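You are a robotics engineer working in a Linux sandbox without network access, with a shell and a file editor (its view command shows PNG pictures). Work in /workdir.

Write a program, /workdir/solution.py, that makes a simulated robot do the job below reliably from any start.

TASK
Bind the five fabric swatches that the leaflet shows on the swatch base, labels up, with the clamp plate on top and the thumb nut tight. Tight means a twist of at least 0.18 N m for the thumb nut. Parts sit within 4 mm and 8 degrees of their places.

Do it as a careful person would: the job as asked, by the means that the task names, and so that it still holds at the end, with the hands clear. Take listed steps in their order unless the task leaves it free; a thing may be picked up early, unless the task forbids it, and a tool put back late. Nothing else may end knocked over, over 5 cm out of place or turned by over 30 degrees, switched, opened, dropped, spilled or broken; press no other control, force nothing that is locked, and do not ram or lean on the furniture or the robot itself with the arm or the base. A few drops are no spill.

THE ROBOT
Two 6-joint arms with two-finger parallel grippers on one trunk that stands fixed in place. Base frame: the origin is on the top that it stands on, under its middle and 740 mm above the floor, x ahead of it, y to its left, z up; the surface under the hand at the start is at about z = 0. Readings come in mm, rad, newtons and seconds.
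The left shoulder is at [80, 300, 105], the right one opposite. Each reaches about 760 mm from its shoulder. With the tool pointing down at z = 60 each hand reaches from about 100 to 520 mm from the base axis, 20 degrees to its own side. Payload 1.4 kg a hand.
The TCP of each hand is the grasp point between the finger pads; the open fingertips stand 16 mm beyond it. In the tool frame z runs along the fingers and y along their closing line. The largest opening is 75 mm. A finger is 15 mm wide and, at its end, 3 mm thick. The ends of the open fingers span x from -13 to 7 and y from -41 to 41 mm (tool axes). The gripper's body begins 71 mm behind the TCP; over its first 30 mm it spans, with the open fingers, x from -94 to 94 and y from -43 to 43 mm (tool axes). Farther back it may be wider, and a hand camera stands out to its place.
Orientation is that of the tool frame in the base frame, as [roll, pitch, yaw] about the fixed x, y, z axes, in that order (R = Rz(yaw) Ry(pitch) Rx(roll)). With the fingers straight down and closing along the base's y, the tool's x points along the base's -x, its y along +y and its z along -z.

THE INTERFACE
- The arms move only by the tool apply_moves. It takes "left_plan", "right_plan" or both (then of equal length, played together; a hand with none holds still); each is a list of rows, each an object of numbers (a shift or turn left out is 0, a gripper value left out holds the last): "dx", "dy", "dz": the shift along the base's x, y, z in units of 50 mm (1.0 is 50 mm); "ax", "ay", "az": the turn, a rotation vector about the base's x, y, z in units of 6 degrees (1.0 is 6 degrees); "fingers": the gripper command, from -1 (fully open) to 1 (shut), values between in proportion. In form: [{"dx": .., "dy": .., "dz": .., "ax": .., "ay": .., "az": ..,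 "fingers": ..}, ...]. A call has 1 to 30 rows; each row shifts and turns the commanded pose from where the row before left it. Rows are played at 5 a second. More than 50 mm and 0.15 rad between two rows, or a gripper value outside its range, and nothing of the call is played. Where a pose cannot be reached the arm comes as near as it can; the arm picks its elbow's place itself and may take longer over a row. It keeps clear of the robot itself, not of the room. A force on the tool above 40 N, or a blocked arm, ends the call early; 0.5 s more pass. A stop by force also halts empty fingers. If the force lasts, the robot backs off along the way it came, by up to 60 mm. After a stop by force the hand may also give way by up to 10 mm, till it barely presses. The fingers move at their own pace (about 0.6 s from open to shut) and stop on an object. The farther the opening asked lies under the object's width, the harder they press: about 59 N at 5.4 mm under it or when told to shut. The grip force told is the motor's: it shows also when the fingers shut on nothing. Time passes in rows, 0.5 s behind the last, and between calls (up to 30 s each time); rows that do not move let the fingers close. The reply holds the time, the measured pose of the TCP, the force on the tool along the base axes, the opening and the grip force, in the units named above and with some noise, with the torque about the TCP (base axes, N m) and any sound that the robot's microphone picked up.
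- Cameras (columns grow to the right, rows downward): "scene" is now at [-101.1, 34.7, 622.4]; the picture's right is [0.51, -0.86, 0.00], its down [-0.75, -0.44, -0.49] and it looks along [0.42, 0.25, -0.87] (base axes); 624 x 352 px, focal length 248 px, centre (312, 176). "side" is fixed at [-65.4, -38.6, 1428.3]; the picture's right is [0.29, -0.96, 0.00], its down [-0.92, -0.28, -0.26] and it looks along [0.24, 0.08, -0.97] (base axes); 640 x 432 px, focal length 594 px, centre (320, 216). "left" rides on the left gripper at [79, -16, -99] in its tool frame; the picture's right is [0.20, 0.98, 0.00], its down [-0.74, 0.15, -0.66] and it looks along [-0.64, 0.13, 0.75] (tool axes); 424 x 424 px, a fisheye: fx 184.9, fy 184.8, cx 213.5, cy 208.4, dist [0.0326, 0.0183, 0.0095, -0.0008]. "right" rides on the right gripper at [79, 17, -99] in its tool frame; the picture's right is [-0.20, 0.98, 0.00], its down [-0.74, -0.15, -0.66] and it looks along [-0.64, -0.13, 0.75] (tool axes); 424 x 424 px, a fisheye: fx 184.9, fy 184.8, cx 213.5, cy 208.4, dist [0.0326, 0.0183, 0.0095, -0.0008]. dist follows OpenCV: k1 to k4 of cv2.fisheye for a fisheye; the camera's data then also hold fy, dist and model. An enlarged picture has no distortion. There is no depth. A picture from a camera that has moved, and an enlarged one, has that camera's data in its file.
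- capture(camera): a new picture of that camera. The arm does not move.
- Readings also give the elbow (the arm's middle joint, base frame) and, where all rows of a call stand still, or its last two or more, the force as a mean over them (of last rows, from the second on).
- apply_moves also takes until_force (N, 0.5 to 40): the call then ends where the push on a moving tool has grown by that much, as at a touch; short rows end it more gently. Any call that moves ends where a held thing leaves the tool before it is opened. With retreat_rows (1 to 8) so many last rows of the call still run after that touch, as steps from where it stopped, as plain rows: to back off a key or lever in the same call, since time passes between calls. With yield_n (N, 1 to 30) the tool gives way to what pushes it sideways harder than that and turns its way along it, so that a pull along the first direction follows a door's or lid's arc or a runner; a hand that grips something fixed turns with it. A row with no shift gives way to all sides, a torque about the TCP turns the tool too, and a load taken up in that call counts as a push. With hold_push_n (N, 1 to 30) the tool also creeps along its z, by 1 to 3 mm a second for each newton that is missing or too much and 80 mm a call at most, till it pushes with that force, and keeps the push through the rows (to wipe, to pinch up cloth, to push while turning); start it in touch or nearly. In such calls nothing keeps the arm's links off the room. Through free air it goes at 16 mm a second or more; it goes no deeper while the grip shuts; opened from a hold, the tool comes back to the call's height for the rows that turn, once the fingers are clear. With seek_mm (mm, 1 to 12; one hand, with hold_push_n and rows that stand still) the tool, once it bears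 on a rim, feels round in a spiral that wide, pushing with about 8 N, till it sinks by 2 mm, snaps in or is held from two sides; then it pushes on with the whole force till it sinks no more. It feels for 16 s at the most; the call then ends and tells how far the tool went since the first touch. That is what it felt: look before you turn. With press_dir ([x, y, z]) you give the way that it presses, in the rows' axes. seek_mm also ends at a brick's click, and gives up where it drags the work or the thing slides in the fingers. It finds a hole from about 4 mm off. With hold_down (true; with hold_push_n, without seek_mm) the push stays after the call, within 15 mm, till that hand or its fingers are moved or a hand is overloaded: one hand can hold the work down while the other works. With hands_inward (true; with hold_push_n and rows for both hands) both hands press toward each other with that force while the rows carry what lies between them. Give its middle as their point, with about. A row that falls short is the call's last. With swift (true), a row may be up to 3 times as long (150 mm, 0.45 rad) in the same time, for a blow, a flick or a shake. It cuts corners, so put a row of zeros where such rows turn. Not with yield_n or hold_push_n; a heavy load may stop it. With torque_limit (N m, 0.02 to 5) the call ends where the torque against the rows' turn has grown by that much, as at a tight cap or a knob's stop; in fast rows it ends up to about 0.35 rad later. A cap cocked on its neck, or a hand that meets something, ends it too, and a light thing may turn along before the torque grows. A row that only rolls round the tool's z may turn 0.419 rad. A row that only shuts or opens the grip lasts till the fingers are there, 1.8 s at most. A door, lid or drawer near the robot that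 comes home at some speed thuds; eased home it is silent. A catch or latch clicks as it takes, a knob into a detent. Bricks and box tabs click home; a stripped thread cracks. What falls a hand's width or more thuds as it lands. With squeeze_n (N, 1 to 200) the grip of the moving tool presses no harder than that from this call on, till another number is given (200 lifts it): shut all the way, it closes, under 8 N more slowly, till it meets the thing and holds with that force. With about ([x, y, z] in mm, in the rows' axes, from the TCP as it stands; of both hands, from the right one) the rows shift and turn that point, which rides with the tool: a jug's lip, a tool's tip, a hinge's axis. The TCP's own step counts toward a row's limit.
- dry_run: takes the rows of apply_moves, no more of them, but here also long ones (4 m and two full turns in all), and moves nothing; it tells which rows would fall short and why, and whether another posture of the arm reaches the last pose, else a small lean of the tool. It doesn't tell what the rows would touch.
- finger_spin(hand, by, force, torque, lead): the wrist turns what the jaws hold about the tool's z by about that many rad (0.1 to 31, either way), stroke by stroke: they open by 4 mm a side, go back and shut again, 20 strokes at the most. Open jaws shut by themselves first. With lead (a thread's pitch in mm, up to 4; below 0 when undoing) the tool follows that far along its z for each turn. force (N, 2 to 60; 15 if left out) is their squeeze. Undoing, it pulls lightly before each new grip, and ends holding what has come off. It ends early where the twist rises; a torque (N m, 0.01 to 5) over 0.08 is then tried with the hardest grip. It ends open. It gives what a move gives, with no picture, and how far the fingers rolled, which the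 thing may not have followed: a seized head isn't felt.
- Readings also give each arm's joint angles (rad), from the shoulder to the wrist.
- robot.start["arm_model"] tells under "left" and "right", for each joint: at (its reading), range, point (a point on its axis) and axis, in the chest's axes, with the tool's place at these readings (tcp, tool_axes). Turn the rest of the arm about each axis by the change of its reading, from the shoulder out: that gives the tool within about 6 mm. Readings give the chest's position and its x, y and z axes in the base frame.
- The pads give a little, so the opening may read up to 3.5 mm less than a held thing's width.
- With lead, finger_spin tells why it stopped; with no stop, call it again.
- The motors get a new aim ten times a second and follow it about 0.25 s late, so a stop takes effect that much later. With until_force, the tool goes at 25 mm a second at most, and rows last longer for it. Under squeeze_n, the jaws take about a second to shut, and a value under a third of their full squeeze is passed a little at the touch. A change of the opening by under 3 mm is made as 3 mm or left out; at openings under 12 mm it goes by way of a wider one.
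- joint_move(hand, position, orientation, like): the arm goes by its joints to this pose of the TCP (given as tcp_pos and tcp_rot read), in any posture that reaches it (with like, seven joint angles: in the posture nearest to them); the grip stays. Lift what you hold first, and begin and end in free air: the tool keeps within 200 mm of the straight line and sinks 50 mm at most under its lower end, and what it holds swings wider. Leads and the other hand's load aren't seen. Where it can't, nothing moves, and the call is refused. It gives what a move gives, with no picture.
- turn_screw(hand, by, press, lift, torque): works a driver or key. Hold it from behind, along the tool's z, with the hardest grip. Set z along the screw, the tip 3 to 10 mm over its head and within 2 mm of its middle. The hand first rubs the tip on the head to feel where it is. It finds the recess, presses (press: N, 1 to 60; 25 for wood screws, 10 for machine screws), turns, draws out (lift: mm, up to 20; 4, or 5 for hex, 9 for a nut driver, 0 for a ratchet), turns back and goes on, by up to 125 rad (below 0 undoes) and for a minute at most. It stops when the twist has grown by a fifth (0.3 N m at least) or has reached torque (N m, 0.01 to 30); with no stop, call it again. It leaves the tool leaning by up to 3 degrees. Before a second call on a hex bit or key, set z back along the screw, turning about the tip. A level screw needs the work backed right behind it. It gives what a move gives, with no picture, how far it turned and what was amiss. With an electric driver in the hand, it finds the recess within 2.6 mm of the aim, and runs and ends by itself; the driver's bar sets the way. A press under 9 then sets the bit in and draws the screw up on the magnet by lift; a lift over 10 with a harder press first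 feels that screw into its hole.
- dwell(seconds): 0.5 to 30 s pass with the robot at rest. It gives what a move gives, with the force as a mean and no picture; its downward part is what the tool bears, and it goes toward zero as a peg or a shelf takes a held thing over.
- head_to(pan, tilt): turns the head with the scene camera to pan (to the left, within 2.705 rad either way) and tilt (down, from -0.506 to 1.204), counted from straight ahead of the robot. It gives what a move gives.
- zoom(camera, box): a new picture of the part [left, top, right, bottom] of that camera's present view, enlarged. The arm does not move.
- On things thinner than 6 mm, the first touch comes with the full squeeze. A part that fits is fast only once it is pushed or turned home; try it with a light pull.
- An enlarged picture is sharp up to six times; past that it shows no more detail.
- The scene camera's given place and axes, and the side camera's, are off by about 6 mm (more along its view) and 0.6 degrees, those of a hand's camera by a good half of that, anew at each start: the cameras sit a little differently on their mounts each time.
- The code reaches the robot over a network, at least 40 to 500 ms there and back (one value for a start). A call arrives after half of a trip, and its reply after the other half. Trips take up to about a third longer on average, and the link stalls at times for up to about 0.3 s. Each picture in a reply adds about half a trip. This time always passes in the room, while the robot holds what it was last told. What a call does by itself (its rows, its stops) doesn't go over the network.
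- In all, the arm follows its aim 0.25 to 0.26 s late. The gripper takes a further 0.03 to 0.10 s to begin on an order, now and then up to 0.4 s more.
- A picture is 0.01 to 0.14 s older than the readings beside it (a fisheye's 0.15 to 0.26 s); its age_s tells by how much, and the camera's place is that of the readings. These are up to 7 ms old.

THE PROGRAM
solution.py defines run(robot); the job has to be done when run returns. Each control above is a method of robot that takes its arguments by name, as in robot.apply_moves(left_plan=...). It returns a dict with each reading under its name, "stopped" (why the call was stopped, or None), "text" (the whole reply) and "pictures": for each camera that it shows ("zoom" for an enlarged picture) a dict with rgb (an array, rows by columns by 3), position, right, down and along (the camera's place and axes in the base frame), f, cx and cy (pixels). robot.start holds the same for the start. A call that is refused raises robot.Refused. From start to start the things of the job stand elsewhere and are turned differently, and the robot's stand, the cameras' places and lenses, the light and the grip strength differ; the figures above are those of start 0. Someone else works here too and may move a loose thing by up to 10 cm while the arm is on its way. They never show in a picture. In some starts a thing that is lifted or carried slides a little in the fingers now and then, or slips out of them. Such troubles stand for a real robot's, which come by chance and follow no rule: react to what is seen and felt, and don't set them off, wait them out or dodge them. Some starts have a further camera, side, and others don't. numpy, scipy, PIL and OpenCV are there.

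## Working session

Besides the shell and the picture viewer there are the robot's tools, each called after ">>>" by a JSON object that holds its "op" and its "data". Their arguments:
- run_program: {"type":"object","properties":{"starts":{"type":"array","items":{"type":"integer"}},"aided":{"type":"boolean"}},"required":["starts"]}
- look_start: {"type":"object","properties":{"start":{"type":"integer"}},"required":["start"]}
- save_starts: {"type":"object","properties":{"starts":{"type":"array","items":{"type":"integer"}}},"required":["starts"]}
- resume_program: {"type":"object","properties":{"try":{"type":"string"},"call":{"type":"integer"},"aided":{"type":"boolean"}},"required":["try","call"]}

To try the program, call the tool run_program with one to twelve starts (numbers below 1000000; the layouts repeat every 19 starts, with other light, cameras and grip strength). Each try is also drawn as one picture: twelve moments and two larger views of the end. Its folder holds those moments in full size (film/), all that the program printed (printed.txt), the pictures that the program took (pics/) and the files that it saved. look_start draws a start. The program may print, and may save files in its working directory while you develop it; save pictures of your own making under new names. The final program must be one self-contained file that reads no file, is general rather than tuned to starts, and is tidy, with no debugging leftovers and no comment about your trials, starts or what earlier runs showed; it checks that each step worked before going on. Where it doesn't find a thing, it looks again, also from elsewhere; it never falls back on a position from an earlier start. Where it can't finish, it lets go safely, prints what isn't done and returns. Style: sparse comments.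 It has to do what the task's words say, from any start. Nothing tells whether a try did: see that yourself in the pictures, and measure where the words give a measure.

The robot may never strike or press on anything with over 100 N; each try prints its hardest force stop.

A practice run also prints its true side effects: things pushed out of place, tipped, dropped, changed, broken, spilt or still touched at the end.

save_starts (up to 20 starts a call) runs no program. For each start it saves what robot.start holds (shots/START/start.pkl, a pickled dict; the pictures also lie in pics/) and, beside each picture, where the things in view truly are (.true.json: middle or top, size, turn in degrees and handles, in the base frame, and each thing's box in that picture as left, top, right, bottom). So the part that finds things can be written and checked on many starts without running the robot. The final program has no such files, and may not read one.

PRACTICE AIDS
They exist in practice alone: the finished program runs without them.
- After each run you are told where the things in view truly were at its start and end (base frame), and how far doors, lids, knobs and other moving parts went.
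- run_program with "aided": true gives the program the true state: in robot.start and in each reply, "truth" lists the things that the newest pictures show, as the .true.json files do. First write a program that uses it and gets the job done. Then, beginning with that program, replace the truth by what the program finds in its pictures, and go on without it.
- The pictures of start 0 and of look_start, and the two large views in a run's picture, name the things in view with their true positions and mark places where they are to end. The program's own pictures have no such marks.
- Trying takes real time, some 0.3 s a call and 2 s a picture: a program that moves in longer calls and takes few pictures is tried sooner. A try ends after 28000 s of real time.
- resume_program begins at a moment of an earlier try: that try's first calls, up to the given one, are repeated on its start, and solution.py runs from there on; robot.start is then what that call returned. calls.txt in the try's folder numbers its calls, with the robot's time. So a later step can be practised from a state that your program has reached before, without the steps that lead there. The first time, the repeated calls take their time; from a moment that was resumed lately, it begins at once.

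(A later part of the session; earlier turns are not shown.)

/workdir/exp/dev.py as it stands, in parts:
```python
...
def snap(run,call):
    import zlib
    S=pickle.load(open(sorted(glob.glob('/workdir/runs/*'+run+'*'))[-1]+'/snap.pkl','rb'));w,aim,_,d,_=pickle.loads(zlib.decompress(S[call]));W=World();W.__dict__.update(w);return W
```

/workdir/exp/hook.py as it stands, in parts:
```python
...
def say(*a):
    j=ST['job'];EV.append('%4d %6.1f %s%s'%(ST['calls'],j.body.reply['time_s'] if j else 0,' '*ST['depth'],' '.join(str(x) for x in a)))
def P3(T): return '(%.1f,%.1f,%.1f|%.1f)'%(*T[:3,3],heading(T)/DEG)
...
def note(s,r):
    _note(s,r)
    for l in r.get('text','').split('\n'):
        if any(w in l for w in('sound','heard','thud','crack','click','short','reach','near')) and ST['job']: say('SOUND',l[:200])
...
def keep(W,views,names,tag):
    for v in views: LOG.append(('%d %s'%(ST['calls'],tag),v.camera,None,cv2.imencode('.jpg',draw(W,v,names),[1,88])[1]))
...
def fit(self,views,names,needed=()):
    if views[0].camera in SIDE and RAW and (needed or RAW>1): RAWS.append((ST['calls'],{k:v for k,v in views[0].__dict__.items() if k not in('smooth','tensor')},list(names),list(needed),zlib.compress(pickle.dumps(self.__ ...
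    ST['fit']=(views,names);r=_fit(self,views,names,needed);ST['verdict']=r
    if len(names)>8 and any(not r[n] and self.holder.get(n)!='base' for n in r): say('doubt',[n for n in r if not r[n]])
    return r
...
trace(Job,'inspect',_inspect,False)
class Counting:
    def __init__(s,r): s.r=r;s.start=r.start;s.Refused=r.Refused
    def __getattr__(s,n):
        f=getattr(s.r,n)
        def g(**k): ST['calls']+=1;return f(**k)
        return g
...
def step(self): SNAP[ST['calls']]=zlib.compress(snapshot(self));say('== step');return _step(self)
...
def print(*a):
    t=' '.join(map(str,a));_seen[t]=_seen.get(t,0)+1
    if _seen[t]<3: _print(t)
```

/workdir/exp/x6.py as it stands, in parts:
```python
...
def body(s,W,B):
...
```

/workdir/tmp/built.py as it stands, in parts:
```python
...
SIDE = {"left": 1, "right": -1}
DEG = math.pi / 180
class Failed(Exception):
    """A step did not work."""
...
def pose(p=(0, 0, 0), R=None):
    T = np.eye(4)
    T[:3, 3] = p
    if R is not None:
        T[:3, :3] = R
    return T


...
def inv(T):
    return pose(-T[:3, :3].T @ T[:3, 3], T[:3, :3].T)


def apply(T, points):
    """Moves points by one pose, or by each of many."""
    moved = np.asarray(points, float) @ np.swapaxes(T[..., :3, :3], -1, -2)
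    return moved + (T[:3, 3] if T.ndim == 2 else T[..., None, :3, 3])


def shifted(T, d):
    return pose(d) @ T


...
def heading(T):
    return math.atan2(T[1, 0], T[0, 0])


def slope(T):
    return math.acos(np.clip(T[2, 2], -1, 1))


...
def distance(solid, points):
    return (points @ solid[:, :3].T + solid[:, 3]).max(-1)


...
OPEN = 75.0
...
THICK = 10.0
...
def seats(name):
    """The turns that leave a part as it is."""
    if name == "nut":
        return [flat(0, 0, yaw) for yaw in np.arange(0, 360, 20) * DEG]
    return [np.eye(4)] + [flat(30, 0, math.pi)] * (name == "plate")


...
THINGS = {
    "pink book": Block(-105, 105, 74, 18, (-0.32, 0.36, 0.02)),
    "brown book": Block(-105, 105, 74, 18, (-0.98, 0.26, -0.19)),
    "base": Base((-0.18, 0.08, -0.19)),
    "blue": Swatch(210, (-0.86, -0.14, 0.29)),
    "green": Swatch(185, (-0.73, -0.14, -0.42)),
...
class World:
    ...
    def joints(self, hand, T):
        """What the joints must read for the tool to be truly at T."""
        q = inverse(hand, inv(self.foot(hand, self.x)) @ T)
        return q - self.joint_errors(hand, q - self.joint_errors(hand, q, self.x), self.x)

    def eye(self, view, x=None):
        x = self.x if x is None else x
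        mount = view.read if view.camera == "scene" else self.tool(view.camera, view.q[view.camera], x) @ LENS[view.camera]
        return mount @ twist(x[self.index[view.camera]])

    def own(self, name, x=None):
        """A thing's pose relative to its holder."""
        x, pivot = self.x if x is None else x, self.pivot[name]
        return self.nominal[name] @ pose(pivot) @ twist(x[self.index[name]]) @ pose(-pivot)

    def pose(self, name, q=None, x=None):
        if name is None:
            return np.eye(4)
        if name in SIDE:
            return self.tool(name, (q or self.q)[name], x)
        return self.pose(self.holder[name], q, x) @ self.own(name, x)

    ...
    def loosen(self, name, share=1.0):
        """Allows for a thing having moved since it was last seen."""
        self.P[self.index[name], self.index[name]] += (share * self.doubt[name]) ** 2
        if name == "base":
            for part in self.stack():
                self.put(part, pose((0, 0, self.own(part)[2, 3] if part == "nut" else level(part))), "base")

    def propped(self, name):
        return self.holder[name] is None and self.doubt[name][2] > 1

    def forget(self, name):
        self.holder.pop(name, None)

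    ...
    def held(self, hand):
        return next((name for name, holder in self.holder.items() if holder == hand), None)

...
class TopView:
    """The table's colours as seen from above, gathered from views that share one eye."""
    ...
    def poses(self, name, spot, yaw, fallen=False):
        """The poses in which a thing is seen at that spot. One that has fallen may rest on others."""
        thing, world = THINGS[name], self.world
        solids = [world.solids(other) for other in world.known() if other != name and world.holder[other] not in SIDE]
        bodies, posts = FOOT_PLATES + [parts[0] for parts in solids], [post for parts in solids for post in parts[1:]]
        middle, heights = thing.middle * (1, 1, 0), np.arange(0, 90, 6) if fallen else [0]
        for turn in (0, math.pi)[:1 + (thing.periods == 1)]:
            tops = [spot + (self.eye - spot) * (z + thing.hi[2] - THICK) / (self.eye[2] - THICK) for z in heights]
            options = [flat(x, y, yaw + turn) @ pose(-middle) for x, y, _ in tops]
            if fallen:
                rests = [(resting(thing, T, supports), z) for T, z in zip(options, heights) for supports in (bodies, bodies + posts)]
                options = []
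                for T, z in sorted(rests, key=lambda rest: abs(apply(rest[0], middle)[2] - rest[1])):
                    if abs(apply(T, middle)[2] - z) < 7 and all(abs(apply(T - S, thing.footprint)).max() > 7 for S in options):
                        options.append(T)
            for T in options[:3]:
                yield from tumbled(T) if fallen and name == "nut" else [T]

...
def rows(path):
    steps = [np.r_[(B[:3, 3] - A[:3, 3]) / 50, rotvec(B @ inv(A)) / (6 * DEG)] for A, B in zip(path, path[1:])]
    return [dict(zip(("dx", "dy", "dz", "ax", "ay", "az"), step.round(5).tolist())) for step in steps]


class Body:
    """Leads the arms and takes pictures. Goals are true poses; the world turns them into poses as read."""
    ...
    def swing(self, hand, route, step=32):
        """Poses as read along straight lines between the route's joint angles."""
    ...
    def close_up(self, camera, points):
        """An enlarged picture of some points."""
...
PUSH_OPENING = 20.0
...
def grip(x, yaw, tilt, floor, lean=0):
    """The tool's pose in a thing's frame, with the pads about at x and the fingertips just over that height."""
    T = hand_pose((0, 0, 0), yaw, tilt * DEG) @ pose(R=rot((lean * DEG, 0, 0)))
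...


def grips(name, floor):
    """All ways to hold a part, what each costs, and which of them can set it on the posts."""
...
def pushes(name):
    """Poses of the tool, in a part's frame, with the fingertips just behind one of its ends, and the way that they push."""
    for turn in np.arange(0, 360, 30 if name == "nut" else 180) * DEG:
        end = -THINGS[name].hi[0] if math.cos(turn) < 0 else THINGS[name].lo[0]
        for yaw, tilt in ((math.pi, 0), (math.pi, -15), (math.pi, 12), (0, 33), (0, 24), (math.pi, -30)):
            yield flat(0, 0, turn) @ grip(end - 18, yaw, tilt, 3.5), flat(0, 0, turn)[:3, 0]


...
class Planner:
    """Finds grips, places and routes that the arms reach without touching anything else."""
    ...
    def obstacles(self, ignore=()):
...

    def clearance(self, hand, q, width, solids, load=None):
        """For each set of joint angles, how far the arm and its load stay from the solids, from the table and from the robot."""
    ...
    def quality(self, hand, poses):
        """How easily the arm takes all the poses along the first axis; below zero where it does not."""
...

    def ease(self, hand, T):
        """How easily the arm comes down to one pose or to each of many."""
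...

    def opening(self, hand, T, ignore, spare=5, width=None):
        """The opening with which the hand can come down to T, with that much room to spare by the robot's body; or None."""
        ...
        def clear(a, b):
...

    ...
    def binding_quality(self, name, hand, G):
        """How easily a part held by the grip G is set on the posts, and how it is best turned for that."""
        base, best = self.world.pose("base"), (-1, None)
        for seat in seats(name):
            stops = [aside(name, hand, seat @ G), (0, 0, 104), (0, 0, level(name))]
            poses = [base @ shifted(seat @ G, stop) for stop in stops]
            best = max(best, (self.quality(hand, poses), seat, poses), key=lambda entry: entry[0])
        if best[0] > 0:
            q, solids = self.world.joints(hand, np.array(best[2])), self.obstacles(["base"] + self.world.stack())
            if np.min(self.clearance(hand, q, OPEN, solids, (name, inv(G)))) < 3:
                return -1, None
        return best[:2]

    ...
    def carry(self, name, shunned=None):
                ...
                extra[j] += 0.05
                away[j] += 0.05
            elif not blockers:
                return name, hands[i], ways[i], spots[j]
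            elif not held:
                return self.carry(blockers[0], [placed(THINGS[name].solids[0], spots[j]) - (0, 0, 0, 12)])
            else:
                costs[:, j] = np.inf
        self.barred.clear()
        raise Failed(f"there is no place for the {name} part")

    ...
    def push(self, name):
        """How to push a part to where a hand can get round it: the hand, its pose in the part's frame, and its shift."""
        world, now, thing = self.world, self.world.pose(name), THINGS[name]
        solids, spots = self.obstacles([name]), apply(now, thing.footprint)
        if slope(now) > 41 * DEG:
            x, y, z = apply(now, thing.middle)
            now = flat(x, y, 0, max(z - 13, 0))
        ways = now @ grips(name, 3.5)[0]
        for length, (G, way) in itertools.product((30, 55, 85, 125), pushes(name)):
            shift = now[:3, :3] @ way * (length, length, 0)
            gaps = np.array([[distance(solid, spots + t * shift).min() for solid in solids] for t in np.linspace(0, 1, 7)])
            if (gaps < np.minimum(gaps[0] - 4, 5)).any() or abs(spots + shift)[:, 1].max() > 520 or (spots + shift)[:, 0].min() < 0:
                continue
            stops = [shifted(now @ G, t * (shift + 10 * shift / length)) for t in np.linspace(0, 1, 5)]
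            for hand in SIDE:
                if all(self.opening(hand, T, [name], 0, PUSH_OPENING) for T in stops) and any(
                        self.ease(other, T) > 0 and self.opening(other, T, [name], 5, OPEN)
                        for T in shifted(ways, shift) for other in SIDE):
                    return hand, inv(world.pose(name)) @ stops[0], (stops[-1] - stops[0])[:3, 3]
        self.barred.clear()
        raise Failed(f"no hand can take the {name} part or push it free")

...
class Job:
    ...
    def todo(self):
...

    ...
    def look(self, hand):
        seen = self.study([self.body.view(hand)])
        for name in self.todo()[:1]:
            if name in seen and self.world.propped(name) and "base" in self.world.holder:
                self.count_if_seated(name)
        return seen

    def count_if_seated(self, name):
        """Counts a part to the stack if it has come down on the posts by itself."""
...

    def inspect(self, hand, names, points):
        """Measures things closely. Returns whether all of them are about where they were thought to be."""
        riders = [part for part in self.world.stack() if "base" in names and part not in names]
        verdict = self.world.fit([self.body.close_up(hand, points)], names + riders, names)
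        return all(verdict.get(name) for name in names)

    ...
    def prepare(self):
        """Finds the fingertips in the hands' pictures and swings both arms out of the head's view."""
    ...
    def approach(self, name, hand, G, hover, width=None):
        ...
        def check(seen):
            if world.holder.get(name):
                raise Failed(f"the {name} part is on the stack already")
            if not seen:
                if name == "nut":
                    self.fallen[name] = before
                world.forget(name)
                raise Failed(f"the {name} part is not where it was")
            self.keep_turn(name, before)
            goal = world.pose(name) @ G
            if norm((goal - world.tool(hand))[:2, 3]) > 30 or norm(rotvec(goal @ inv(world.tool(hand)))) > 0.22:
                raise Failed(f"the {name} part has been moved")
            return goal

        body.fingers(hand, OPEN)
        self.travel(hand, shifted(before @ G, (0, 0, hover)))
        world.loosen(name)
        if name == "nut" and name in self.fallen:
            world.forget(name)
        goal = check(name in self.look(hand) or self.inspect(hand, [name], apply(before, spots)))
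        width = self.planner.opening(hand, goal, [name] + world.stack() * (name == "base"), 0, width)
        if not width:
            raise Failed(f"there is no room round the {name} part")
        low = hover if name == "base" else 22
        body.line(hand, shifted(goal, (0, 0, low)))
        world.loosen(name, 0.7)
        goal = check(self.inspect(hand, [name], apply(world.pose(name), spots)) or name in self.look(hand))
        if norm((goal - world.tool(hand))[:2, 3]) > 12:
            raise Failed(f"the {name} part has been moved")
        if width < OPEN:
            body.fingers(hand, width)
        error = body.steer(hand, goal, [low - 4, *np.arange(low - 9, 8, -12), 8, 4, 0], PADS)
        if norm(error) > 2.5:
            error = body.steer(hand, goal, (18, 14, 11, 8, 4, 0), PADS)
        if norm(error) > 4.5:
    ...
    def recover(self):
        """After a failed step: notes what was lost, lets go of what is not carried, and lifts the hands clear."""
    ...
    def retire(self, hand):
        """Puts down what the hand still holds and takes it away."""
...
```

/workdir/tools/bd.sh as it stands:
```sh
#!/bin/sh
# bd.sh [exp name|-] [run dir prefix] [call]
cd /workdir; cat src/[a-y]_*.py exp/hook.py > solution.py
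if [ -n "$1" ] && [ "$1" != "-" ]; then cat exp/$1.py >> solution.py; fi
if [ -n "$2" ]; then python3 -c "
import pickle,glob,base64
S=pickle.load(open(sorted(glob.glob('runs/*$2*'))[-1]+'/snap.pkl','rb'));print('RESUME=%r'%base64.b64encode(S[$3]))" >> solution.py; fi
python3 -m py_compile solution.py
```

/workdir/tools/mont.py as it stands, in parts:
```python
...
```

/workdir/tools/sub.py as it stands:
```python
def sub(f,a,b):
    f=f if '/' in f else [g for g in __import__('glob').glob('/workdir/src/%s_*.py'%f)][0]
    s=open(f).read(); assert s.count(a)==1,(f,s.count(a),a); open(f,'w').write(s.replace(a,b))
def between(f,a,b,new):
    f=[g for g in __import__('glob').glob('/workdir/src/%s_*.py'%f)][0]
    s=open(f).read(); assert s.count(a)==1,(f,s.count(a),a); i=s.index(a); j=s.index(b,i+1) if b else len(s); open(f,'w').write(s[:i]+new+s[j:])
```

```bash
cd /workdir; grep -v "dry\|== step\|recover\|lose\|search" runs/042_start65/events.txt | sed -n '18,70p' | cut -c1-150; cat tools/ml.py; python3 tools/ml.py 042_start65 'C(390,406)'; python3 -c "
import cv2;im=cv2.imread('tmp/a.png');print(im.shape);k=1300/im.shape[1];cv2.imwrite('tmp/a.png',cv2.resize(im,None,fx=k,fy=k,interpolation=cv2.INTER_AREA))"
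```

```text
 447  382.7 push brown
 455  382.7  FAIL no hand can take the brown part or push it free
 457  387.8  study right ora pur cre bas bro | lost brown book propped brown (368.2,93.6,9.9|-168.0) slope 23
 457  387.8 push brown
 465  387.8  FAIL no hand can take the brown part or push it free
 467  394.0  study right ora pur cre bas bro | lost brown book propped brown (368.6,93.7,10.0|-168.1) slope 23
 467  394.0 push brown
 475  394.0  FAIL no hand can take the brown part or push it free
 477  400.2  study right ora pur cre bas bro | lost brown book propped brown (368.6,93.8,10.0|-168.1) slope 23
 477  400.2 push brown
 485  400.2  FAIL no hand can take the brown part or push it free
 487  406.4  study right ora pur cre bas bro | lost brown book propped brown (368.6,94.1,10.7|-168.0) slope 25
 487  406.4 push brown
 495  406.4  FAIL no hand can take the brown part or push it free
 497  411.6  study right ora pur cre bas bro | lost brown book propped brown (369.5,94.3,10.2|-168.1) slope 23
 497  411.6 push brown
 505  411.6  FAIL no hand can take the brown part or push it free
 507  417.9  study right ora pur cre bas bro | lost brown book propped brown (370.0,94.4,10.3|-168.2) slope 23
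 507  417.9 push brown
 515  417.9  FAIL no hand can take the brown part or push it free
 517  423.9  study right ora pur cre bas bro | lost brown book propped brown (370.3,94.5,10.4|-168.2) slope 23
 517  423.9 push brown
 525  423.9  FAIL no hand can take the brown part or push it free
 527  430.1  study right ora pur cre bas bro | lost brown book propped brown (370.7,94.7,10.4|-168.2) slope 23
 527  430.1 push brown
 527  430.1  FAIL no hand can take the brown part or push it free
 529  435.5  study right ora pur cre bas bro | lost brown book propped brown (371.1,94.7,10.5|-168.2) slope 23
 529  435.5 push brown
 529  435.5  FAIL no hand can take the brown part or push it free
 531  441.1  study right ora pur cre bas bro | lost brown book propped brown (371.5,94.9,10.5|-168.1) slope 23
 531  441.1 push brown
 531  441.1  FAIL no hand can take the brown part or push it free
 533  446.5  study right ora pur cre bas bro | lost brown book propped brown (371.7,95.0,10.4|-168.2) slope 24
 533  446.5 push brown
 533  446.5  FAIL no hand can take the brown part or push it free
 535  452.1  study right ora pur cre bas bro | lost brown book propped brown (372.0,95.0,10.7|-168.2) slope 23
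 535  452.1 push brown
 535  452.1  FAIL no hand can take the brown part or push it free
 537  457.6  study right ora pur cre bas bro | lost brown book propped brown (372.3,95.1,10.5|-168.2) slope 24
 537  457.6 push brown
 537  457.6  FAIL no hand can take the brown part or push it free
 539  462.3  study right ora pur cre bas bro | lost brown book propped brown (373.0,95.3,10.2|-168.2) slope 23
 539  462.3 push brown
 539  462.3  FAIL no hand can take the brown part or push it free
 541  467.6  study right ora pur cre bas bro | lost brown book propped brown (372.7,95.2,10.5|-168.3) slope 24
 541  467.6 push brown
 541  467.6  FAIL no hand can take the brown part or push it free
 543  473.0  study right ora pur cre bas bro | lost brown book propped brown (373.0,95.3,10.5|-168.3) slope 24
 543  473.0 push brown
 543  473.0  FAIL no hand can take the brown part or push it free
 545  478.1  study right ora pur cre bas bro | lost brown book propped brown (374.0,95.7,9.4|-168.2) slope 24
 545  478.1 push brown
 545  478.1  FAIL no hand can take the brown part or push it free
import sys,pickle,cv2,glob
sys.path.insert(0,'/workdir/tools')
from mont import mont
d=sorted(glob.glob('/workdir/runs/*'+sys.argv[1]+'*'))[-1];L=pickle.load(open(d+'/log.pkl','rb'))
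idx=list(range(len(L)))
if len(sys.argv)>2: idx=eval(sys.argv[2],{'I':idx,'T':lambda *t:[i for i in idx if any(x in L[i][0] for x in t)],'C':lambda a,b:[i for i in idx if a<=int(L[i][0].split()[0])<=b]})
print(d,len(L),len(idx));idx=idx[:16]
cv2.imwrite('/workdir/tmp/a.png',mont([cv2.imdecode(L[i][3],1) for i in idx],min(4,len(idx)),[L[i][0] for i in idx]))
/workdir/runs/042_start65 72 3
(424, 1272, 3)
```

View /workdir/tmp/a.png

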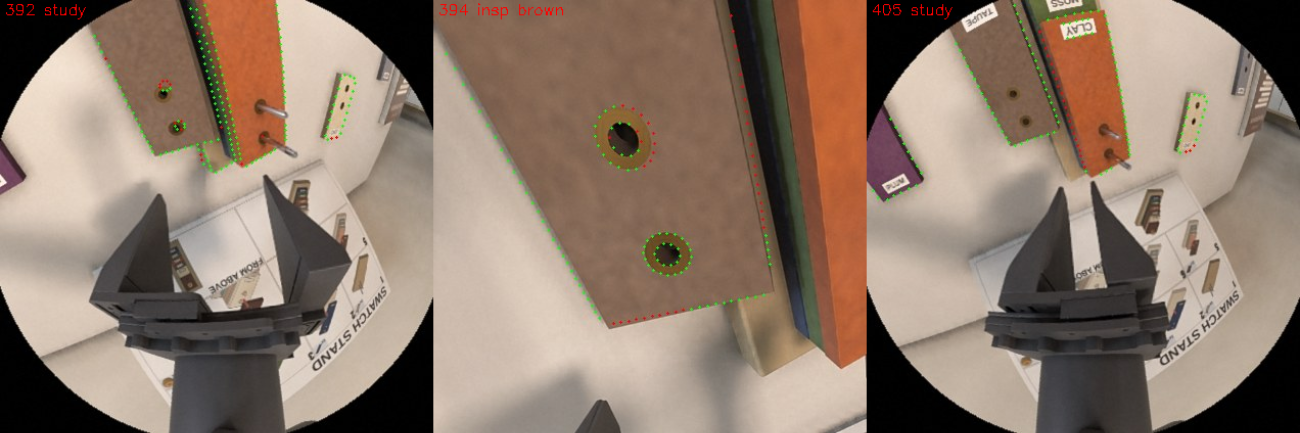

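```bash
cd /workdir/exp; cat > p2.py <<'E'
from dev import *
W=snap('042_start65',405);P=Planner(W,lambda h,q:True);name='brown'
now=W.pose(name);thing=THINGS[name];print(inv(W.pose('base'))@now)
solids, spots = P.obstacles([name]), apply(now, thing.footprint);ways=now@grips(name,3.5)[0]
for length,(G,way) in itertools.product((30,55,85,125),pushes(name)):
    shift = now[:3, :3] @ way * (length, length, 0)
    gaps = np.array([[distance(solid, spots + t * shift).min() for solid in solids] for t in np.linspace(0, 1, 7)])
    stops = [shifted(now @ G, t * (shift + 10 * shift / length)) for t in np.linspace(0, 1, 5)]
    print(length,way[0],round(math.asin(G[2,0])/DEG),(gaps < np.minimum(gaps[0] - 4, 5)).any(),[[P.opening(h,T,[name],0,20) and 1 for T in stops] for h in SIDE],[np.min(P.clearance(h,W.joints(h,np.array(stops)),20,solids),1)[:2].round(1).tolist() for h in SIDE if P.quality(h,stops)>-.05],sum(bool(P.ease(o,T)>0 and P.opening(o,T,[name],5,OPEN)) for T in shifted(ways,shift) for o in SIDE))
E
OMP_NUM_THREADS=1 python3 p2.py; grep -v "dry\|== step\|recover\|lose\|search" ../runs/042_start65/events.txt | sed -n '71,100p' | cut -c1-150
```

```text
[[ 1.   -0.01 -0.01 61.07]
 [ 0.01  0.92  0.4  60.28]
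 [ 0.01 -0.4   0.92  9.93]
 [ 0.    0.    0.    1.  ]]
30 1.0 0 False [[None, None, None, None, None], [None, None, 1, 1, 1]] [[1.8, 7.4]] 0
30 1.0 15 False [[None, None, None, None, None], [None, None, None, None, None]] [] 0
30 1.0 -12 False [[None, None, None, None, None], [None, 1, 1, 1, 1]] [[1.9, 7.5], [1.9, 7.5]] 0
30 1.0 -33 False [[None, None, None, None, None], [None, None, None, None, None]] [] 0
30 1.0 -24 False [[None, None, None, None, None], [None, None, None, None, None]] [] 0
30 1.0 30 False [[None, None, None, None, None], [None, None, None, None, None]] [] 0
30 -1.0 0 False [[None, None, None, None, None], [None, None, None, None, None]] [[3.4, 9.1]] 0
30 -1.0 15 False [[1, 1, 1, 1, 1], [1, None, None, None, None]] [[3.5, 9.2]] 0
30 -1.0 -12 False [[None, None, None, None, None], [None, None, None, None, None]] [] 0
30 -1.0 -33 False [[1, 1, 1, 1, 1], [1, 1, 1, 1, 1]] [[3.5, 9.2], [3.5, 9.2]] 0
30 -1.0 -24 False [[1, 1, 1, 1, 1], [1, 1, 1, 1, 1]] [[3.5, 9.2], [3.5, 9.2]] 0
30 -1.0 30 False [[1, 1, 1, 1, 1], [1, 1, 1, 1, 1]] [[3.5, 9.2], [3.5, 9.2]] 0
55 1.0 0 False [[None, None, None, None, None], [None, None, 1, 1, 1]] [[1.8, 7.4]] 0
55 1.0 15 False [[None, None, None, None, None], [None, None, None, None, None]] [] 0
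55 1.0 -12 False [[None, None, None, None, None], [None, 1, 1, 1, 1]] [[1.9, 7.5], [1.9, 7.5]] 0
55 1.0 -33 False [[None, None, None, None, None], [None, None, None, None, None]] [] 0
55 1.0 -24 False [[None, None, None, None, None], [None, None, None, None, None]] [] 0
55 1.0 30 False [[None, None, None, None, None], [None, None, None, None, None]] [] 0
55 -1.0 0 False [[None, None, None, None, None], [None, None, None, None, None]] [[3.1, 9.1]] 0
55 -1.0 15 False [[1, 1, 1, 1, 1], [1, None, None, None, None]] [[3.2, 9.2]] 0
55 -1.0 -12 False [[None, None, None, None, None], [None, None, None, None, None]] [] 0
55 -1.0 -33 False [[1, 1, 1, 1, 1], [1, 1, 1, 1, 1]] [[3.2, 9.2], [3.2, 9.2]] 0
55 -1.0 -24 False [[1, 1, 1, 1, 1], [1, 1, 1, 1, 1]] [[3.2, 9.2], [3.2, 9.2]] 0
55 -1.0 30 False [[1, 1, 1, 1, 1], [1, 1, 1, None, None]] [[3.2, 9.2]] 0
85 1.0 0 False [[None, None, None, None, None], [None, 1, 1, 1, 1]] [[1.8, 7.4]] 0
85 1.0 15 False [[None, None, None, None, None], [None, None, None, None, 1]] [] 0
85 1.0 -12 False [[None, None, None, None, None], [None, 1, 1, 1, 1]] [[1.9, 7.5], [1.9, 7.5]] 0
85 1.0 -33 False [[None, None, None, None, None], [None, None, None, None, None]] [] 0
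85 1.0 -24 False [[None, None, None, None, None], [None, None, None, None, None]] [] 0
85 1.0 30 False [[None, None, None, None, None], [None, None, None, None, None]] [] 0
85 -1.0 0 False [[None, None, None, None, None], [None, None, None, None, None]] [[2.8, 9.1]] 0
85 -1.0 15 False [[1, 1, 1, 1, 1], [1, None, None, None, None]] [[2.9, 9.2]] 0
85 -1.0 -12 False [[None, None, None, None, None], [None, None, None, None, None]] [] 0
85 -1.0 -33 False [[1, 1, 1, 1, 1], [1, 1, 1, 1, 1]] [[2.8, 9.2], [2.8, 9.2]] 0
85 -1.0 -24 False [[1, 1, 1, 1, 1], [1, 1, 1, 1, 1]] [[2.9, 9.2], [2.9, 9.2]] 0
85 -1.0 30 False [[1, 1, 1, 1, 1], [1, 1, None, None, None]] [[2.8, 9.2]] 0
125 1.0 0 False [[None, None, None, None, None], [None, 1, 1, 1, 1]] [[1.8, 7.4]] 0
125 1.0 15 False [[None, None, None, None, None], [None, None, None, 1, 1]] [] 0
125 1.0 -12 False [[None, None, None, None, None], [None, 1, 1, 1, 1]] [[1.9, 7.5], [1.9, 7.5]] 0
125 1.0 -33 False [[None, None, None, None, None], [None, None, None, None, None]] [] 0
125 1.0 -24 False [[None, None, None, None, None], [None, None, None, None, None]] [] 0
125 1.0 30 False [[None, None, None, None, None], [None, None, None, None, None]] [] 0
125 -1.0 0 False [[None, None, None, None, None], [None, None, None, None, None]] [] 0
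125 -1.0 15 False [[1, 1, 1, 1, 1], [1, None, None, None, None]] [[2.4, 9.2]] 0
125 -1.0 -12 False [[None, None, None, None, None], [None, None, None, None, None]] [] 0
125 -1.0 -33 False [[1, 1, 1, 1, 1], [1, 1, 1, 1, 1]] [[2.4, 9.2], [2.4, 9.2]] 0
125 -1.0 -24 False [[1, 1, 1, 1, 1], [1, 1, 1, 1, 1]] [[2.4, 9.2], [2.4, 9.2]] 0
125 -1.0 30 False [[1, 1, 1, 1, 1], [1, 1, None, None, None]] [[2.4, 9.2]] 0
 547  483.5  study right ora pur cre bas bro | lost brown book propped brown (374.3,95.9,9.3|-168.2) slope 23
 547  483.5 push brown
 547  483.5  FAIL no hand can take the brown part or push it free
 549  488.8  study right ora pur cre bas bro | lost brown book propped brown (374.4,96.0,9.9|-168.1) slope 25
 549  488.8 push brown
 549  488.8  FAIL no hand can take the brown part or push it free
 551  493.5  study right ora pur cre bas bro | lost brown book propped brown (374.7,96.2,10.0|-168.1) slope 25
 551  493.5 push brown
 551  493.5  FAIL no hand can take the brown part or push it free
 553  498.2  study right ora pur cre bas bro | lost brown book propped brown (375.0,96.3,10.0|-168.1) slope 25
 553  498.2 push brown
 553  498.2  FAIL no hand can take the brown part or push it free
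 555  502.8  study right ora pur cre bas bro | lost brown book propped brown (375.4,96.5,10.1|-168.1) slope 25
 555  502.8 push brown
 555  502.8  FAIL no hand can take the brown part or push it free
 557  507.3  study right ora pur cre bas bro | lost brown book propped brown (375.8,96.5,9.9|-168.3) slope 23
 557  507.3 push brown
 557  507.3  FAIL no hand can take the brown part or push it free
 560  513.6  study right ora pur cre bas bro | lost brown book propped brown (376.9,96.7,11.0|-168.3) slope 22
 560  513.6 push brown
 563  519.8   study right bas ora pur bro cre | lost brown book propped brown (374.9,95.9,12.1|-168.4) slope 25
 565  521.9   inspect ['brown'] True
 571  527.3  round [-1.21  1.27 -0.68] F [-0.9, -0.5, 2.2] trim [4.15 1.59 0.38]
 576  537.8  study right pur bro | lost brown book propped brown (329.0,82.8,7.4|-167.8) slope 23
 578  537.8 take brown right (95.0,0.0,20.5|-0.0)
 581  542.9   study right bas blu pur bro | lost brown book propped brown (326.7,81.4,11.3|-168.4) slope 22
 583  545.0   inspect ['brown'] True
 588  549.3  round [-0.53  0.9  -0.41] F [0.1, -0.3, 3.8] trim [ 2.75  2.66 -1.19]
 589  550.9  fingers 0 -> 55.2 54.2
 590  553.1 put_down brown right (317.1,19.8,0.0|-179.5)
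```

```bash
cd /workdir; cat > tmp/ed.py <<'E'
import sys;sys.path.insert(0,'/workdir/tools')
from sub import *
between('f','''        ways = now @ grips(name, 3.5)[0]
''','''        self.barred.clear()
        raise Failed(f"no hand can take''','''        ways = now @ grips(name, 3.5)[0]
        for length, (G, way) in itertools.product((20, 45, 75, 115), pushes(name)):
            way = now[:3, :3] @ way * (1, 1, 0)
            path = spots + np.linspace(0, length + 15, 7)[:, None, None] * way
            gaps = np.array([distance(solid, path).min(-1) for solid in solids])
            if (gaps < np.minimum(gaps[:, :1] - 4, 5)).any() or abs(path[-1, :, 1]).max() > 520 or path[-1, :, 0].min() < 0:
                continue
            stops = [shifted(now @ G, far * way) for far in np.linspace(0, length + 25, 5)]
            for hand in SIDE:
                if all(self.opening(hand, T, [name], 0, PUSH_OPENING) for T in stops) and any(
                        self.ease(other, T) > 0 and self.opening(other, T, [name]) for T in shifted(ways, length * way) for other in SIDE):
                    return hand, inv(world.pose(name)) @ stops[0], (length + 25) * way
''')
sub('f','grip(end - 18, yaw, tilt, 3.5)','grip(end - 18, yaw, tilt, 4.5)')
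sub('d','(z + thing.hi[2] - THICK) / (self.eye[2] - THICK)','(z + thing.hi[2] - spot[2]) / (self.eye[2] - spot[2])')
sub('g','''    def inspect(self''','''    def reconsider(self, name, hand):
        """Tries all the ways in which a fallen part can lie about where it was seen. Returns whether one is borne out."""
        world, thing, T = self.world, THINGS[name], self.world.pose(name)
        top = apply(T, thing.middle) + (0, 0, thing.middle[2])
        world.forget(name)
        view = self.body.view(hand)
        world.fit([view], THINGS)
        judge = TopView(world, [self.body.close_up(hand, [top]) if name == "nut" else view])
        if not judge.confirm(name, [T, *judge.poses(name, top, heading(T), True)]):
            return False
        self.count_if_seated(name)
        return True

    def inspect(self''')
sub('g','''        for name in self.todo()[:1]:
            if name in seen and self.world.propped(name) and "base" in self.world.holder:
                self.count_if_seated(name)
''','''        for name in seen:
            self.count_if_seated(name)
''')
sub('g','''        for seat in seats(name):
            off =''','''        if name not in self.todo()[:1] or not self.world.propped(name) or "base" not in self.world.holder:
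            return
        for seat in seats(name):
            off =''')
sub('g','''        world.loosen(name)
        if name == "nut" and name in self.fallen:
            world.forget(name)
        goal = check(name in self.look(hand) or self.inspect(hand, [name], apply(before, spots)))
''','''        world.loosen(name)
        if name in self.fallen and (name == "nut" or world.propped(name)):
            goal = check(self.reconsider(name, hand))
        else:
            goal = check(name in self.look(hand) or self.inspect(hand, [name], apply(before, spots)))
''')
sub('g','''        world.loosen(name, 0.7)
''','''        world.loosen(name, 0.4 if world.propped(name) else 0.7)
''')
sub('g','''            if not seen:
                if name == "nut":
                    self.fallen[name] = before
                world.forget(name)
''','''            if not seen:
                if name == "nut":
                    self.fallen[name] = before
                world.forget(name)
''')
E
python3 tmp/ed.py; cat > exp/drop2.py <<'E'

RNG=np.random.default_rng(int(time.time()*1e6)%2**30);DROPS={}
PD={'nut':(.75,3)};PDEF=(.3,1)
_follow=Body.follow
def follow(s,hand,route):
    n=s.world.held(hand)
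    if n and len(route) and ST['job'].world.own(n) is not None:
        p,mx=PD.get(n,PDEF)
        if DROPS.get(n,0)<mx and RNG.random()<p:
            path=s.swing(hand,route);k=RNG.integers(0,len(path));R=rows([s.aim[hand]]+path[:k+3]+path[:k+3][-1:]*2);R[k]['fingers']=-1
            if len(R)<=30:
                DROPS[n]=DROPS.get(n,0)+1;s.note(s.robot.apply_moves(**{hand+'_plan':R}));s.aim[hand]=s.read[hand] if s.reply['stopped'] else path[:k+3][-1]
                say('DROP',n,P3(path[k]));raise Failed('forced drop')
    return _follow(s,hand,route)
Body.follow=follow
def EXPERIMENT(j):
    j.prepare();fails=0;last=None;same=0
    for _ in range(130):
        if not j.todo() or j.searches>2 or same>7: break
        try: j.step()
        except j.troubles as e:
            if 'forced' not in str(e): print('T',str(e)[:70]);same=same+1 if str(e)==last else 0;last=str(e)
            with contextlib.suppress(*j.troubles): j.recover()
    print(DROPS,'todo',j.todo())
    for h in SIDE: j.retire(h)
E
python3 - <<'E'
s=open('/workdir/exp/hook.py').read()
s=s.replace("class Counting:","""_confirm=TopView.confirm
def confirm(s,n,poses):
    poses=list(poses);r=_confirm(s,n,poses)
    if len(poses)>2:
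        say('confirm',n,len(poses),r,*([P3(s.world.pose(n)),'slope %.0f'%(slope(s.world.pose(n))/DEG)] if r else []))
        if len(s.views)==1: keep(s.world,s.views,[n],'conf %s %s'%(n,'%.0f'%(slope(s.world.pose(n))/DEG) if r else 'BAD'))
    return r
TopView.confirm=confirm
class Counting:""")
open('/workdir/exp/hook.py','w').write(s)
E
tools/bd.sh drop2; grep -n "== step" runs/037_start65/events.txt | head -3; grep -B3 "take nut" runs/037_start67/events.txt | head -12
```

```text
1:   5    5.1 == step
4:  13    6.3 == step
11:  33   45.8 == step
 503  530.1 lower plate left
 507  534.2  inspect ['base', 'plate'] True [-0.45 -0.12 67.94] [0.01 0.   0.88]
 507  534.2 == step
 507  534.2 take nut right (-3.0,-5.2,18.3|-120.0)
--
 520  559.6  route right 4 [[562.0, -274.0, 64.0], [559.0, -287.0, 67.0], [473.0, -205.0, 131.0], [304.0, -22.0, 63.0]]
 522  565.0  study right bas blu pur cre nut | lost brown book
 529  574.0 == step
 529  574.0 take nut left (0.0,0.0,18.0|-160.0)
```

```bash
cd /workdir; ls; wc -l src/*.py; cat tools/bd.sh; cat exp/drop2.py; cat exp/hook.py
```

```text
__pycache__
exp
pics
runs
shots
solution.py
src
start0
tmp
tools
   244 src/a_geometry.py
   180 src/b_things.py
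   395 src/c_world.py
   213 src/d_find.py
   127 src/e_body.py
   378 src/f_plan.py
   623 src/g_job.py
  2160 total
#!/bin/sh
# bd.sh [exp name|-] [run dir prefix] [call]
cd /workdir; cat src/[a-y]_*.py exp/hook.py > solution.py
if [ -n "$1" ] && [ "$1" != "-" ]; then cat exp/$1.py >> solution.py; fi
if [ -n "$2" ]; then python3 -c "
import pickle,glob,base64
S=pickle.load(open(sorted(glob.glob('runs/*$2*'))[-1]+'/snap.pkl','rb'));print('RESUME=%r'%base64.b64encode(S[$3]))" >> solution.py; fi
python3 -m py_compile solution.py

RNG=np.random.default_rng(int(time.time()*1e6)%2**30);DROPS={}
PD={'nut':(.75,3)};PDEF=(.3,1)
_follow=Body.follow
def follow(s,hand,route):
    n=s.world.held(hand)
    if n and len(route) and ST['job'].world.own(n) is not None:
        p,mx=PD.get(n,PDEF)
        if DROPS.get(n,0)<mx and RNG.random()<p:
            path=s.swing(hand,route);k=RNG.integers(0,len(path));R=rows([s.aim[hand]]+path[:k+3]+path[:k+3][-1:]*2);R[k]['fingers']=-1
            if len(R)<=30:
                DROPS[n]=DROPS.get(n,0)+1;s.note(s.robot.apply_moves(**{hand+'_plan':R}));s.aim[hand]=s.read[hand] if s.reply['stopped'] else path[:k+3][-1]
                say('DROP',n,P3(path[k]));raise Failed('forced drop')
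    return _follow(s,hand,route)
Body.follow=follow
def EXPERIMENT(j):
    j.prepare();fails=0;last=None;same=0
    for _ in range(130):
        if not j.todo() or j.searches>2 or same>7: break
        try: j.step()
        except j.troubles as e:
            if 'forced' not in str(e): print('T',str(e)[:70]);same=same+1 if str(e)==last else 0;last=str(e)
            with contextlib.suppress(*j.troubles): j.recover()
    print(DROPS,'todo',j.todo())
    for h in SIDE: j.retire(h)


# ==== dev hooks
import pickle,time,os,base64,zlib,traceback
np.set_printoptions(precision=2,suppress=True,linewidth=190)
LOG=[];EV=[];ST={'calls':0,'depth':0,'job':None}
def draw(W,view,names):
    im=view.rgb[:,:,::-1].copy();os_=W.outlines(view,[n for n in names if n in W.known() or n in SIDE],W.x)
    for o,(px,n) in zip(os_,W.traces(os_,W.x)):
        e=view.edge_offsets(px,n,o.signs,2.5)
        for p,ee in zip(px,e): cv2.circle(im,tuple(p.round().astype(int)),1,(0,255,0) if abs(ee)<1.6 else (0,0,255),-1)
    return im
def say(*a):
    j=ST['job'];EV.append('%4d %6.1f %s%s'%(ST['calls'],j.body.reply['time_s'] if j else 0,' '*ST['depth'],' '.join(str(x) for x in a)))
def P3(T): return '(%.1f,%.1f,%.1f|%.1f)'%(*T[:3,3],heading(T)/DEG)
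def fmt(a): return P3(a) if isinstance(a,np.ndarray) and a.shape==(4,4) else '..' if isinstance(a,np.ndarray) and a.size>6 or isinstance(a,list) and a and not isinstance(a[0],(str,int,float)) else '%.2f'%a if isinstance(a,float) else str(a)
def trace(cls,name,after=None,before=True):
    f=getattr(cls,name)
    def g(self,*a,**k):
        if before: say(name,*map(fmt,a))
        ST['depth']+=1
        try: r=f(self,*a,**k)
        except Failed as e:
            if not getattr(e,'said',0): say('FAIL',e);e.said=1
            raise
        finally: ST['depth']-=1
        if after: after(self,r,*a,**k)
        return r
    setattr(cls,name,g)
for n in 'search push take put_down shift_base sight lower recover start_nut lose'.split():
    if hasattr(Job,n): trace(Job,n)
def rel(W,n):
    T=inv(W.pose('base'))@W.pose(n);return '%s %s'%(T[:3,3],rotvec(T)/DEG)
trace(Job,'peck',lambda s,r,n,h,*a:say('peck',a[0],n,a[1][:2],'%.1f'%(a[2]/DEG if len(a)>2 else 0),'at',r[0][:2],'sunk %.1f'%r[1],'now',rel(s.world,n),'Fz',s.body.reply[h+'_contact_force'][2]),False)
trace(Body,'steer',lambda s,r,*a:say('steer left',r,'trim',s.trim,'F',s.reply[a[0]+'_contact_force']) if norm(r)>2.5 else None,False)
trace(Job,'centre',lambda s,r,*a:say('centre',r[:2]),False)
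trace(Job,'thread_second',lambda s,r,n,h:say('second',r,rel(s.world,n)),False)
trace(Job,'turn',lambda s,r,h,G,a,b,*x,**k:say('turn %.0f %.0f'%(a/DEG,r/DEG),'Tz',s.body.reply[h+'_torque'][2],'w',s.world.width[h],'z %.1f'%s.offset('nut')[2]) if b<a else None,False)
_note=Body.note
def note(s,r):
    _note(s,r)
    for l in r.get('text','').split('\n'):
        if any(w in l for w in('sound','heard','thud','crack','click','short','reach','near')) and ST['job']: say('SOUND',l[:200])
Body.note=note
trace(Job,'approach',lambda s,r,n,h,G,*a:say('round',(inv(s.world.pose(n)@G)@s.world.tool(h))[:3,3],'F',s.body.reply[h+'_contact_force'],'trim',s.body.trim),False)
trace(Body,'fingers',lambda s,r,h,w,**k:say('fingers',w,'->',r,s.reply[h+'_finger_force']) if w<1 else None,False)
trace(Planner,'route',lambda s,r,h,g:say('route',h,len(r),s.world.tool(h,np.array(r))[:,:3,3].round().tolist()) if len(r)>2 else None,False)
trace(Body,'play',lambda s,r,*a,**k:say('STOP',r) if r else None,False)
def keep(W,views,names,tag):
    for v in views: LOG.append(('%d %s'%(ST['calls'],tag),v.camera,None,cv2.imencode('.jpg',draw(W,v,names),[1,88])[1]))
def _study(s,r,views): say('study',views[0].camera,' '.join(n[:3] if ' ' not in n else n[0]+'B' for n in r),'| lost',*[n for n in THINGS if n not in s.world.holder],*['propped %s %s slope %.0f'%(n,P3(s.world.pose(n)),slope(s.world.pose(n))/DEG) for n in s.world.known() if s.world.propped(n)]);keep(s.world,views,THINGS,'study')
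trace(Job,'study',_study,False)
_fit=World.fit
def fit(self,views,names,needed=()):
    if views[0].camera in SIDE and RAW and (needed or RAW>1): RAWS.append((ST['calls'],{k:v for k,v in views[0].__dict__.items() if k not in('smooth','tensor')},list(names),list(needed),zlib.compress(pickle.dumps(self.__dict__))))
    ST['fit']=(views,names);r=_fit(self,views,names,needed);ST['verdict']=r
    if len(names)>8 and any(not r[n] and self.holder.get(n)!='base' for n in r): say('doubt',[n for n in r if not r[n]])
    return r
World.fit=fit;RAW=1;RAWS=[]
def _inspect(s,r,h,names,pts):
    W=s.world;say('inspect',names,r if r else ST['verdict'],*([rel(W,names[1])] if len(names)>1 else []));keep(W,*ST['fit'],'insp '+names[-1]+('' if r else ' BAD'))
trace(Job,'inspect',_inspect,False)
_confirm=TopView.confirm
def confirm(s,n,poses):
    poses=list(poses);r=_confirm(s,n,poses)
    if len(poses)>2:
        say('confirm',n,len(poses),r,*([P3(s.world.pose(n)),'slope %.0f'%(slope(s.world.pose(n))/DEG)] if r else []))
        if len(s.views)==1: keep(s.world,s.views,[n],'conf %s %s'%(n,'%.0f'%(slope(s.world.pose(n))/DEG) if r else 'BAD'))
    return r
TopView.confirm=confirm
class Counting:
    def __init__(s,r): s.r=r;s.start=r.start;s.Refused=r.Refused
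    def __getattr__(s,n):
        f=getattr(s.r,n)
        def g(**k): ST['calls']+=1;return f(**k)
        return g
def snapshot(j): return pickle.dumps(({k:v for k,v in j.world.__dict__.items()},j.body.aim,{c:{k:(v if k!='rgb' else np.zeros(v.shape,np.uint8)) for k,v in p.items()} for c,p in j.body.whole.items()},{k:v for k,v in j.__dict__.items() if k not in('world','body','planner','troubles')},ST['calls']))
SNAP={}
_step=Job.step
def step(self): SNAP[ST['calls']]=zlib.compress(snapshot(self));say('== step');return _step(self)
Job.step=step
RESUME=None
def run(robot):
    t0=time.time();j=Job(Counting(robot));ST['job']=j
    if RESUME:
        w,j.body.aim,j.body.whole,d,ST['calls']=pickle.loads(zlib.decompress(base64.b64decode(RESUME)));j.world.__dict__.update(w);j.__dict__.update(d);Job.prepare=lambda s:None
    try: (EXPERIMENT(j) if 'EXPERIMENT' in globals() else j.work())
    except SystemExit: pass
    except Exception: say(traceback.format_exc());print(traceback.format_exc()[-200:])
    finally:
        open('events.txt','w').write('\n'.join(EV)+'\n');pickle.dump(LOG,open('log.pkl','wb'));pickle.dump(SNAP,open('snap.pkl','wb'))
        if RAWS: pickle.dump(RAWS,open('raw.pkl','wb'))
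        print('END',len(j.world.stack()),'calls',ST['calls'],'pecks',sum(' peck 0' in e for e in EV),sum(' peck 1' in e for e in EV),'real %.0f'%(time.time()-t0),'MB',__import__('resource').getrusage(0).ru_maxrss>>10)
_reaches=Body.reaches
def reaches(s,h,q):
    r=_reaches(s,h,q);ST['dry']=ST.get('dry',0)+1
    if EV and 'dry ' in EV[-1][:20]: EV[-1]+='+' if r else '-'
    else: say('dry','+' if r else '-')
    return r
Body.reaches=reaches
_print=print;_seen={}
def print(*a):
    t=' '.join(map(str,a));_seen[t]=_seen.get(t,0)+1
    if _seen[t]<3: _print(t)
```

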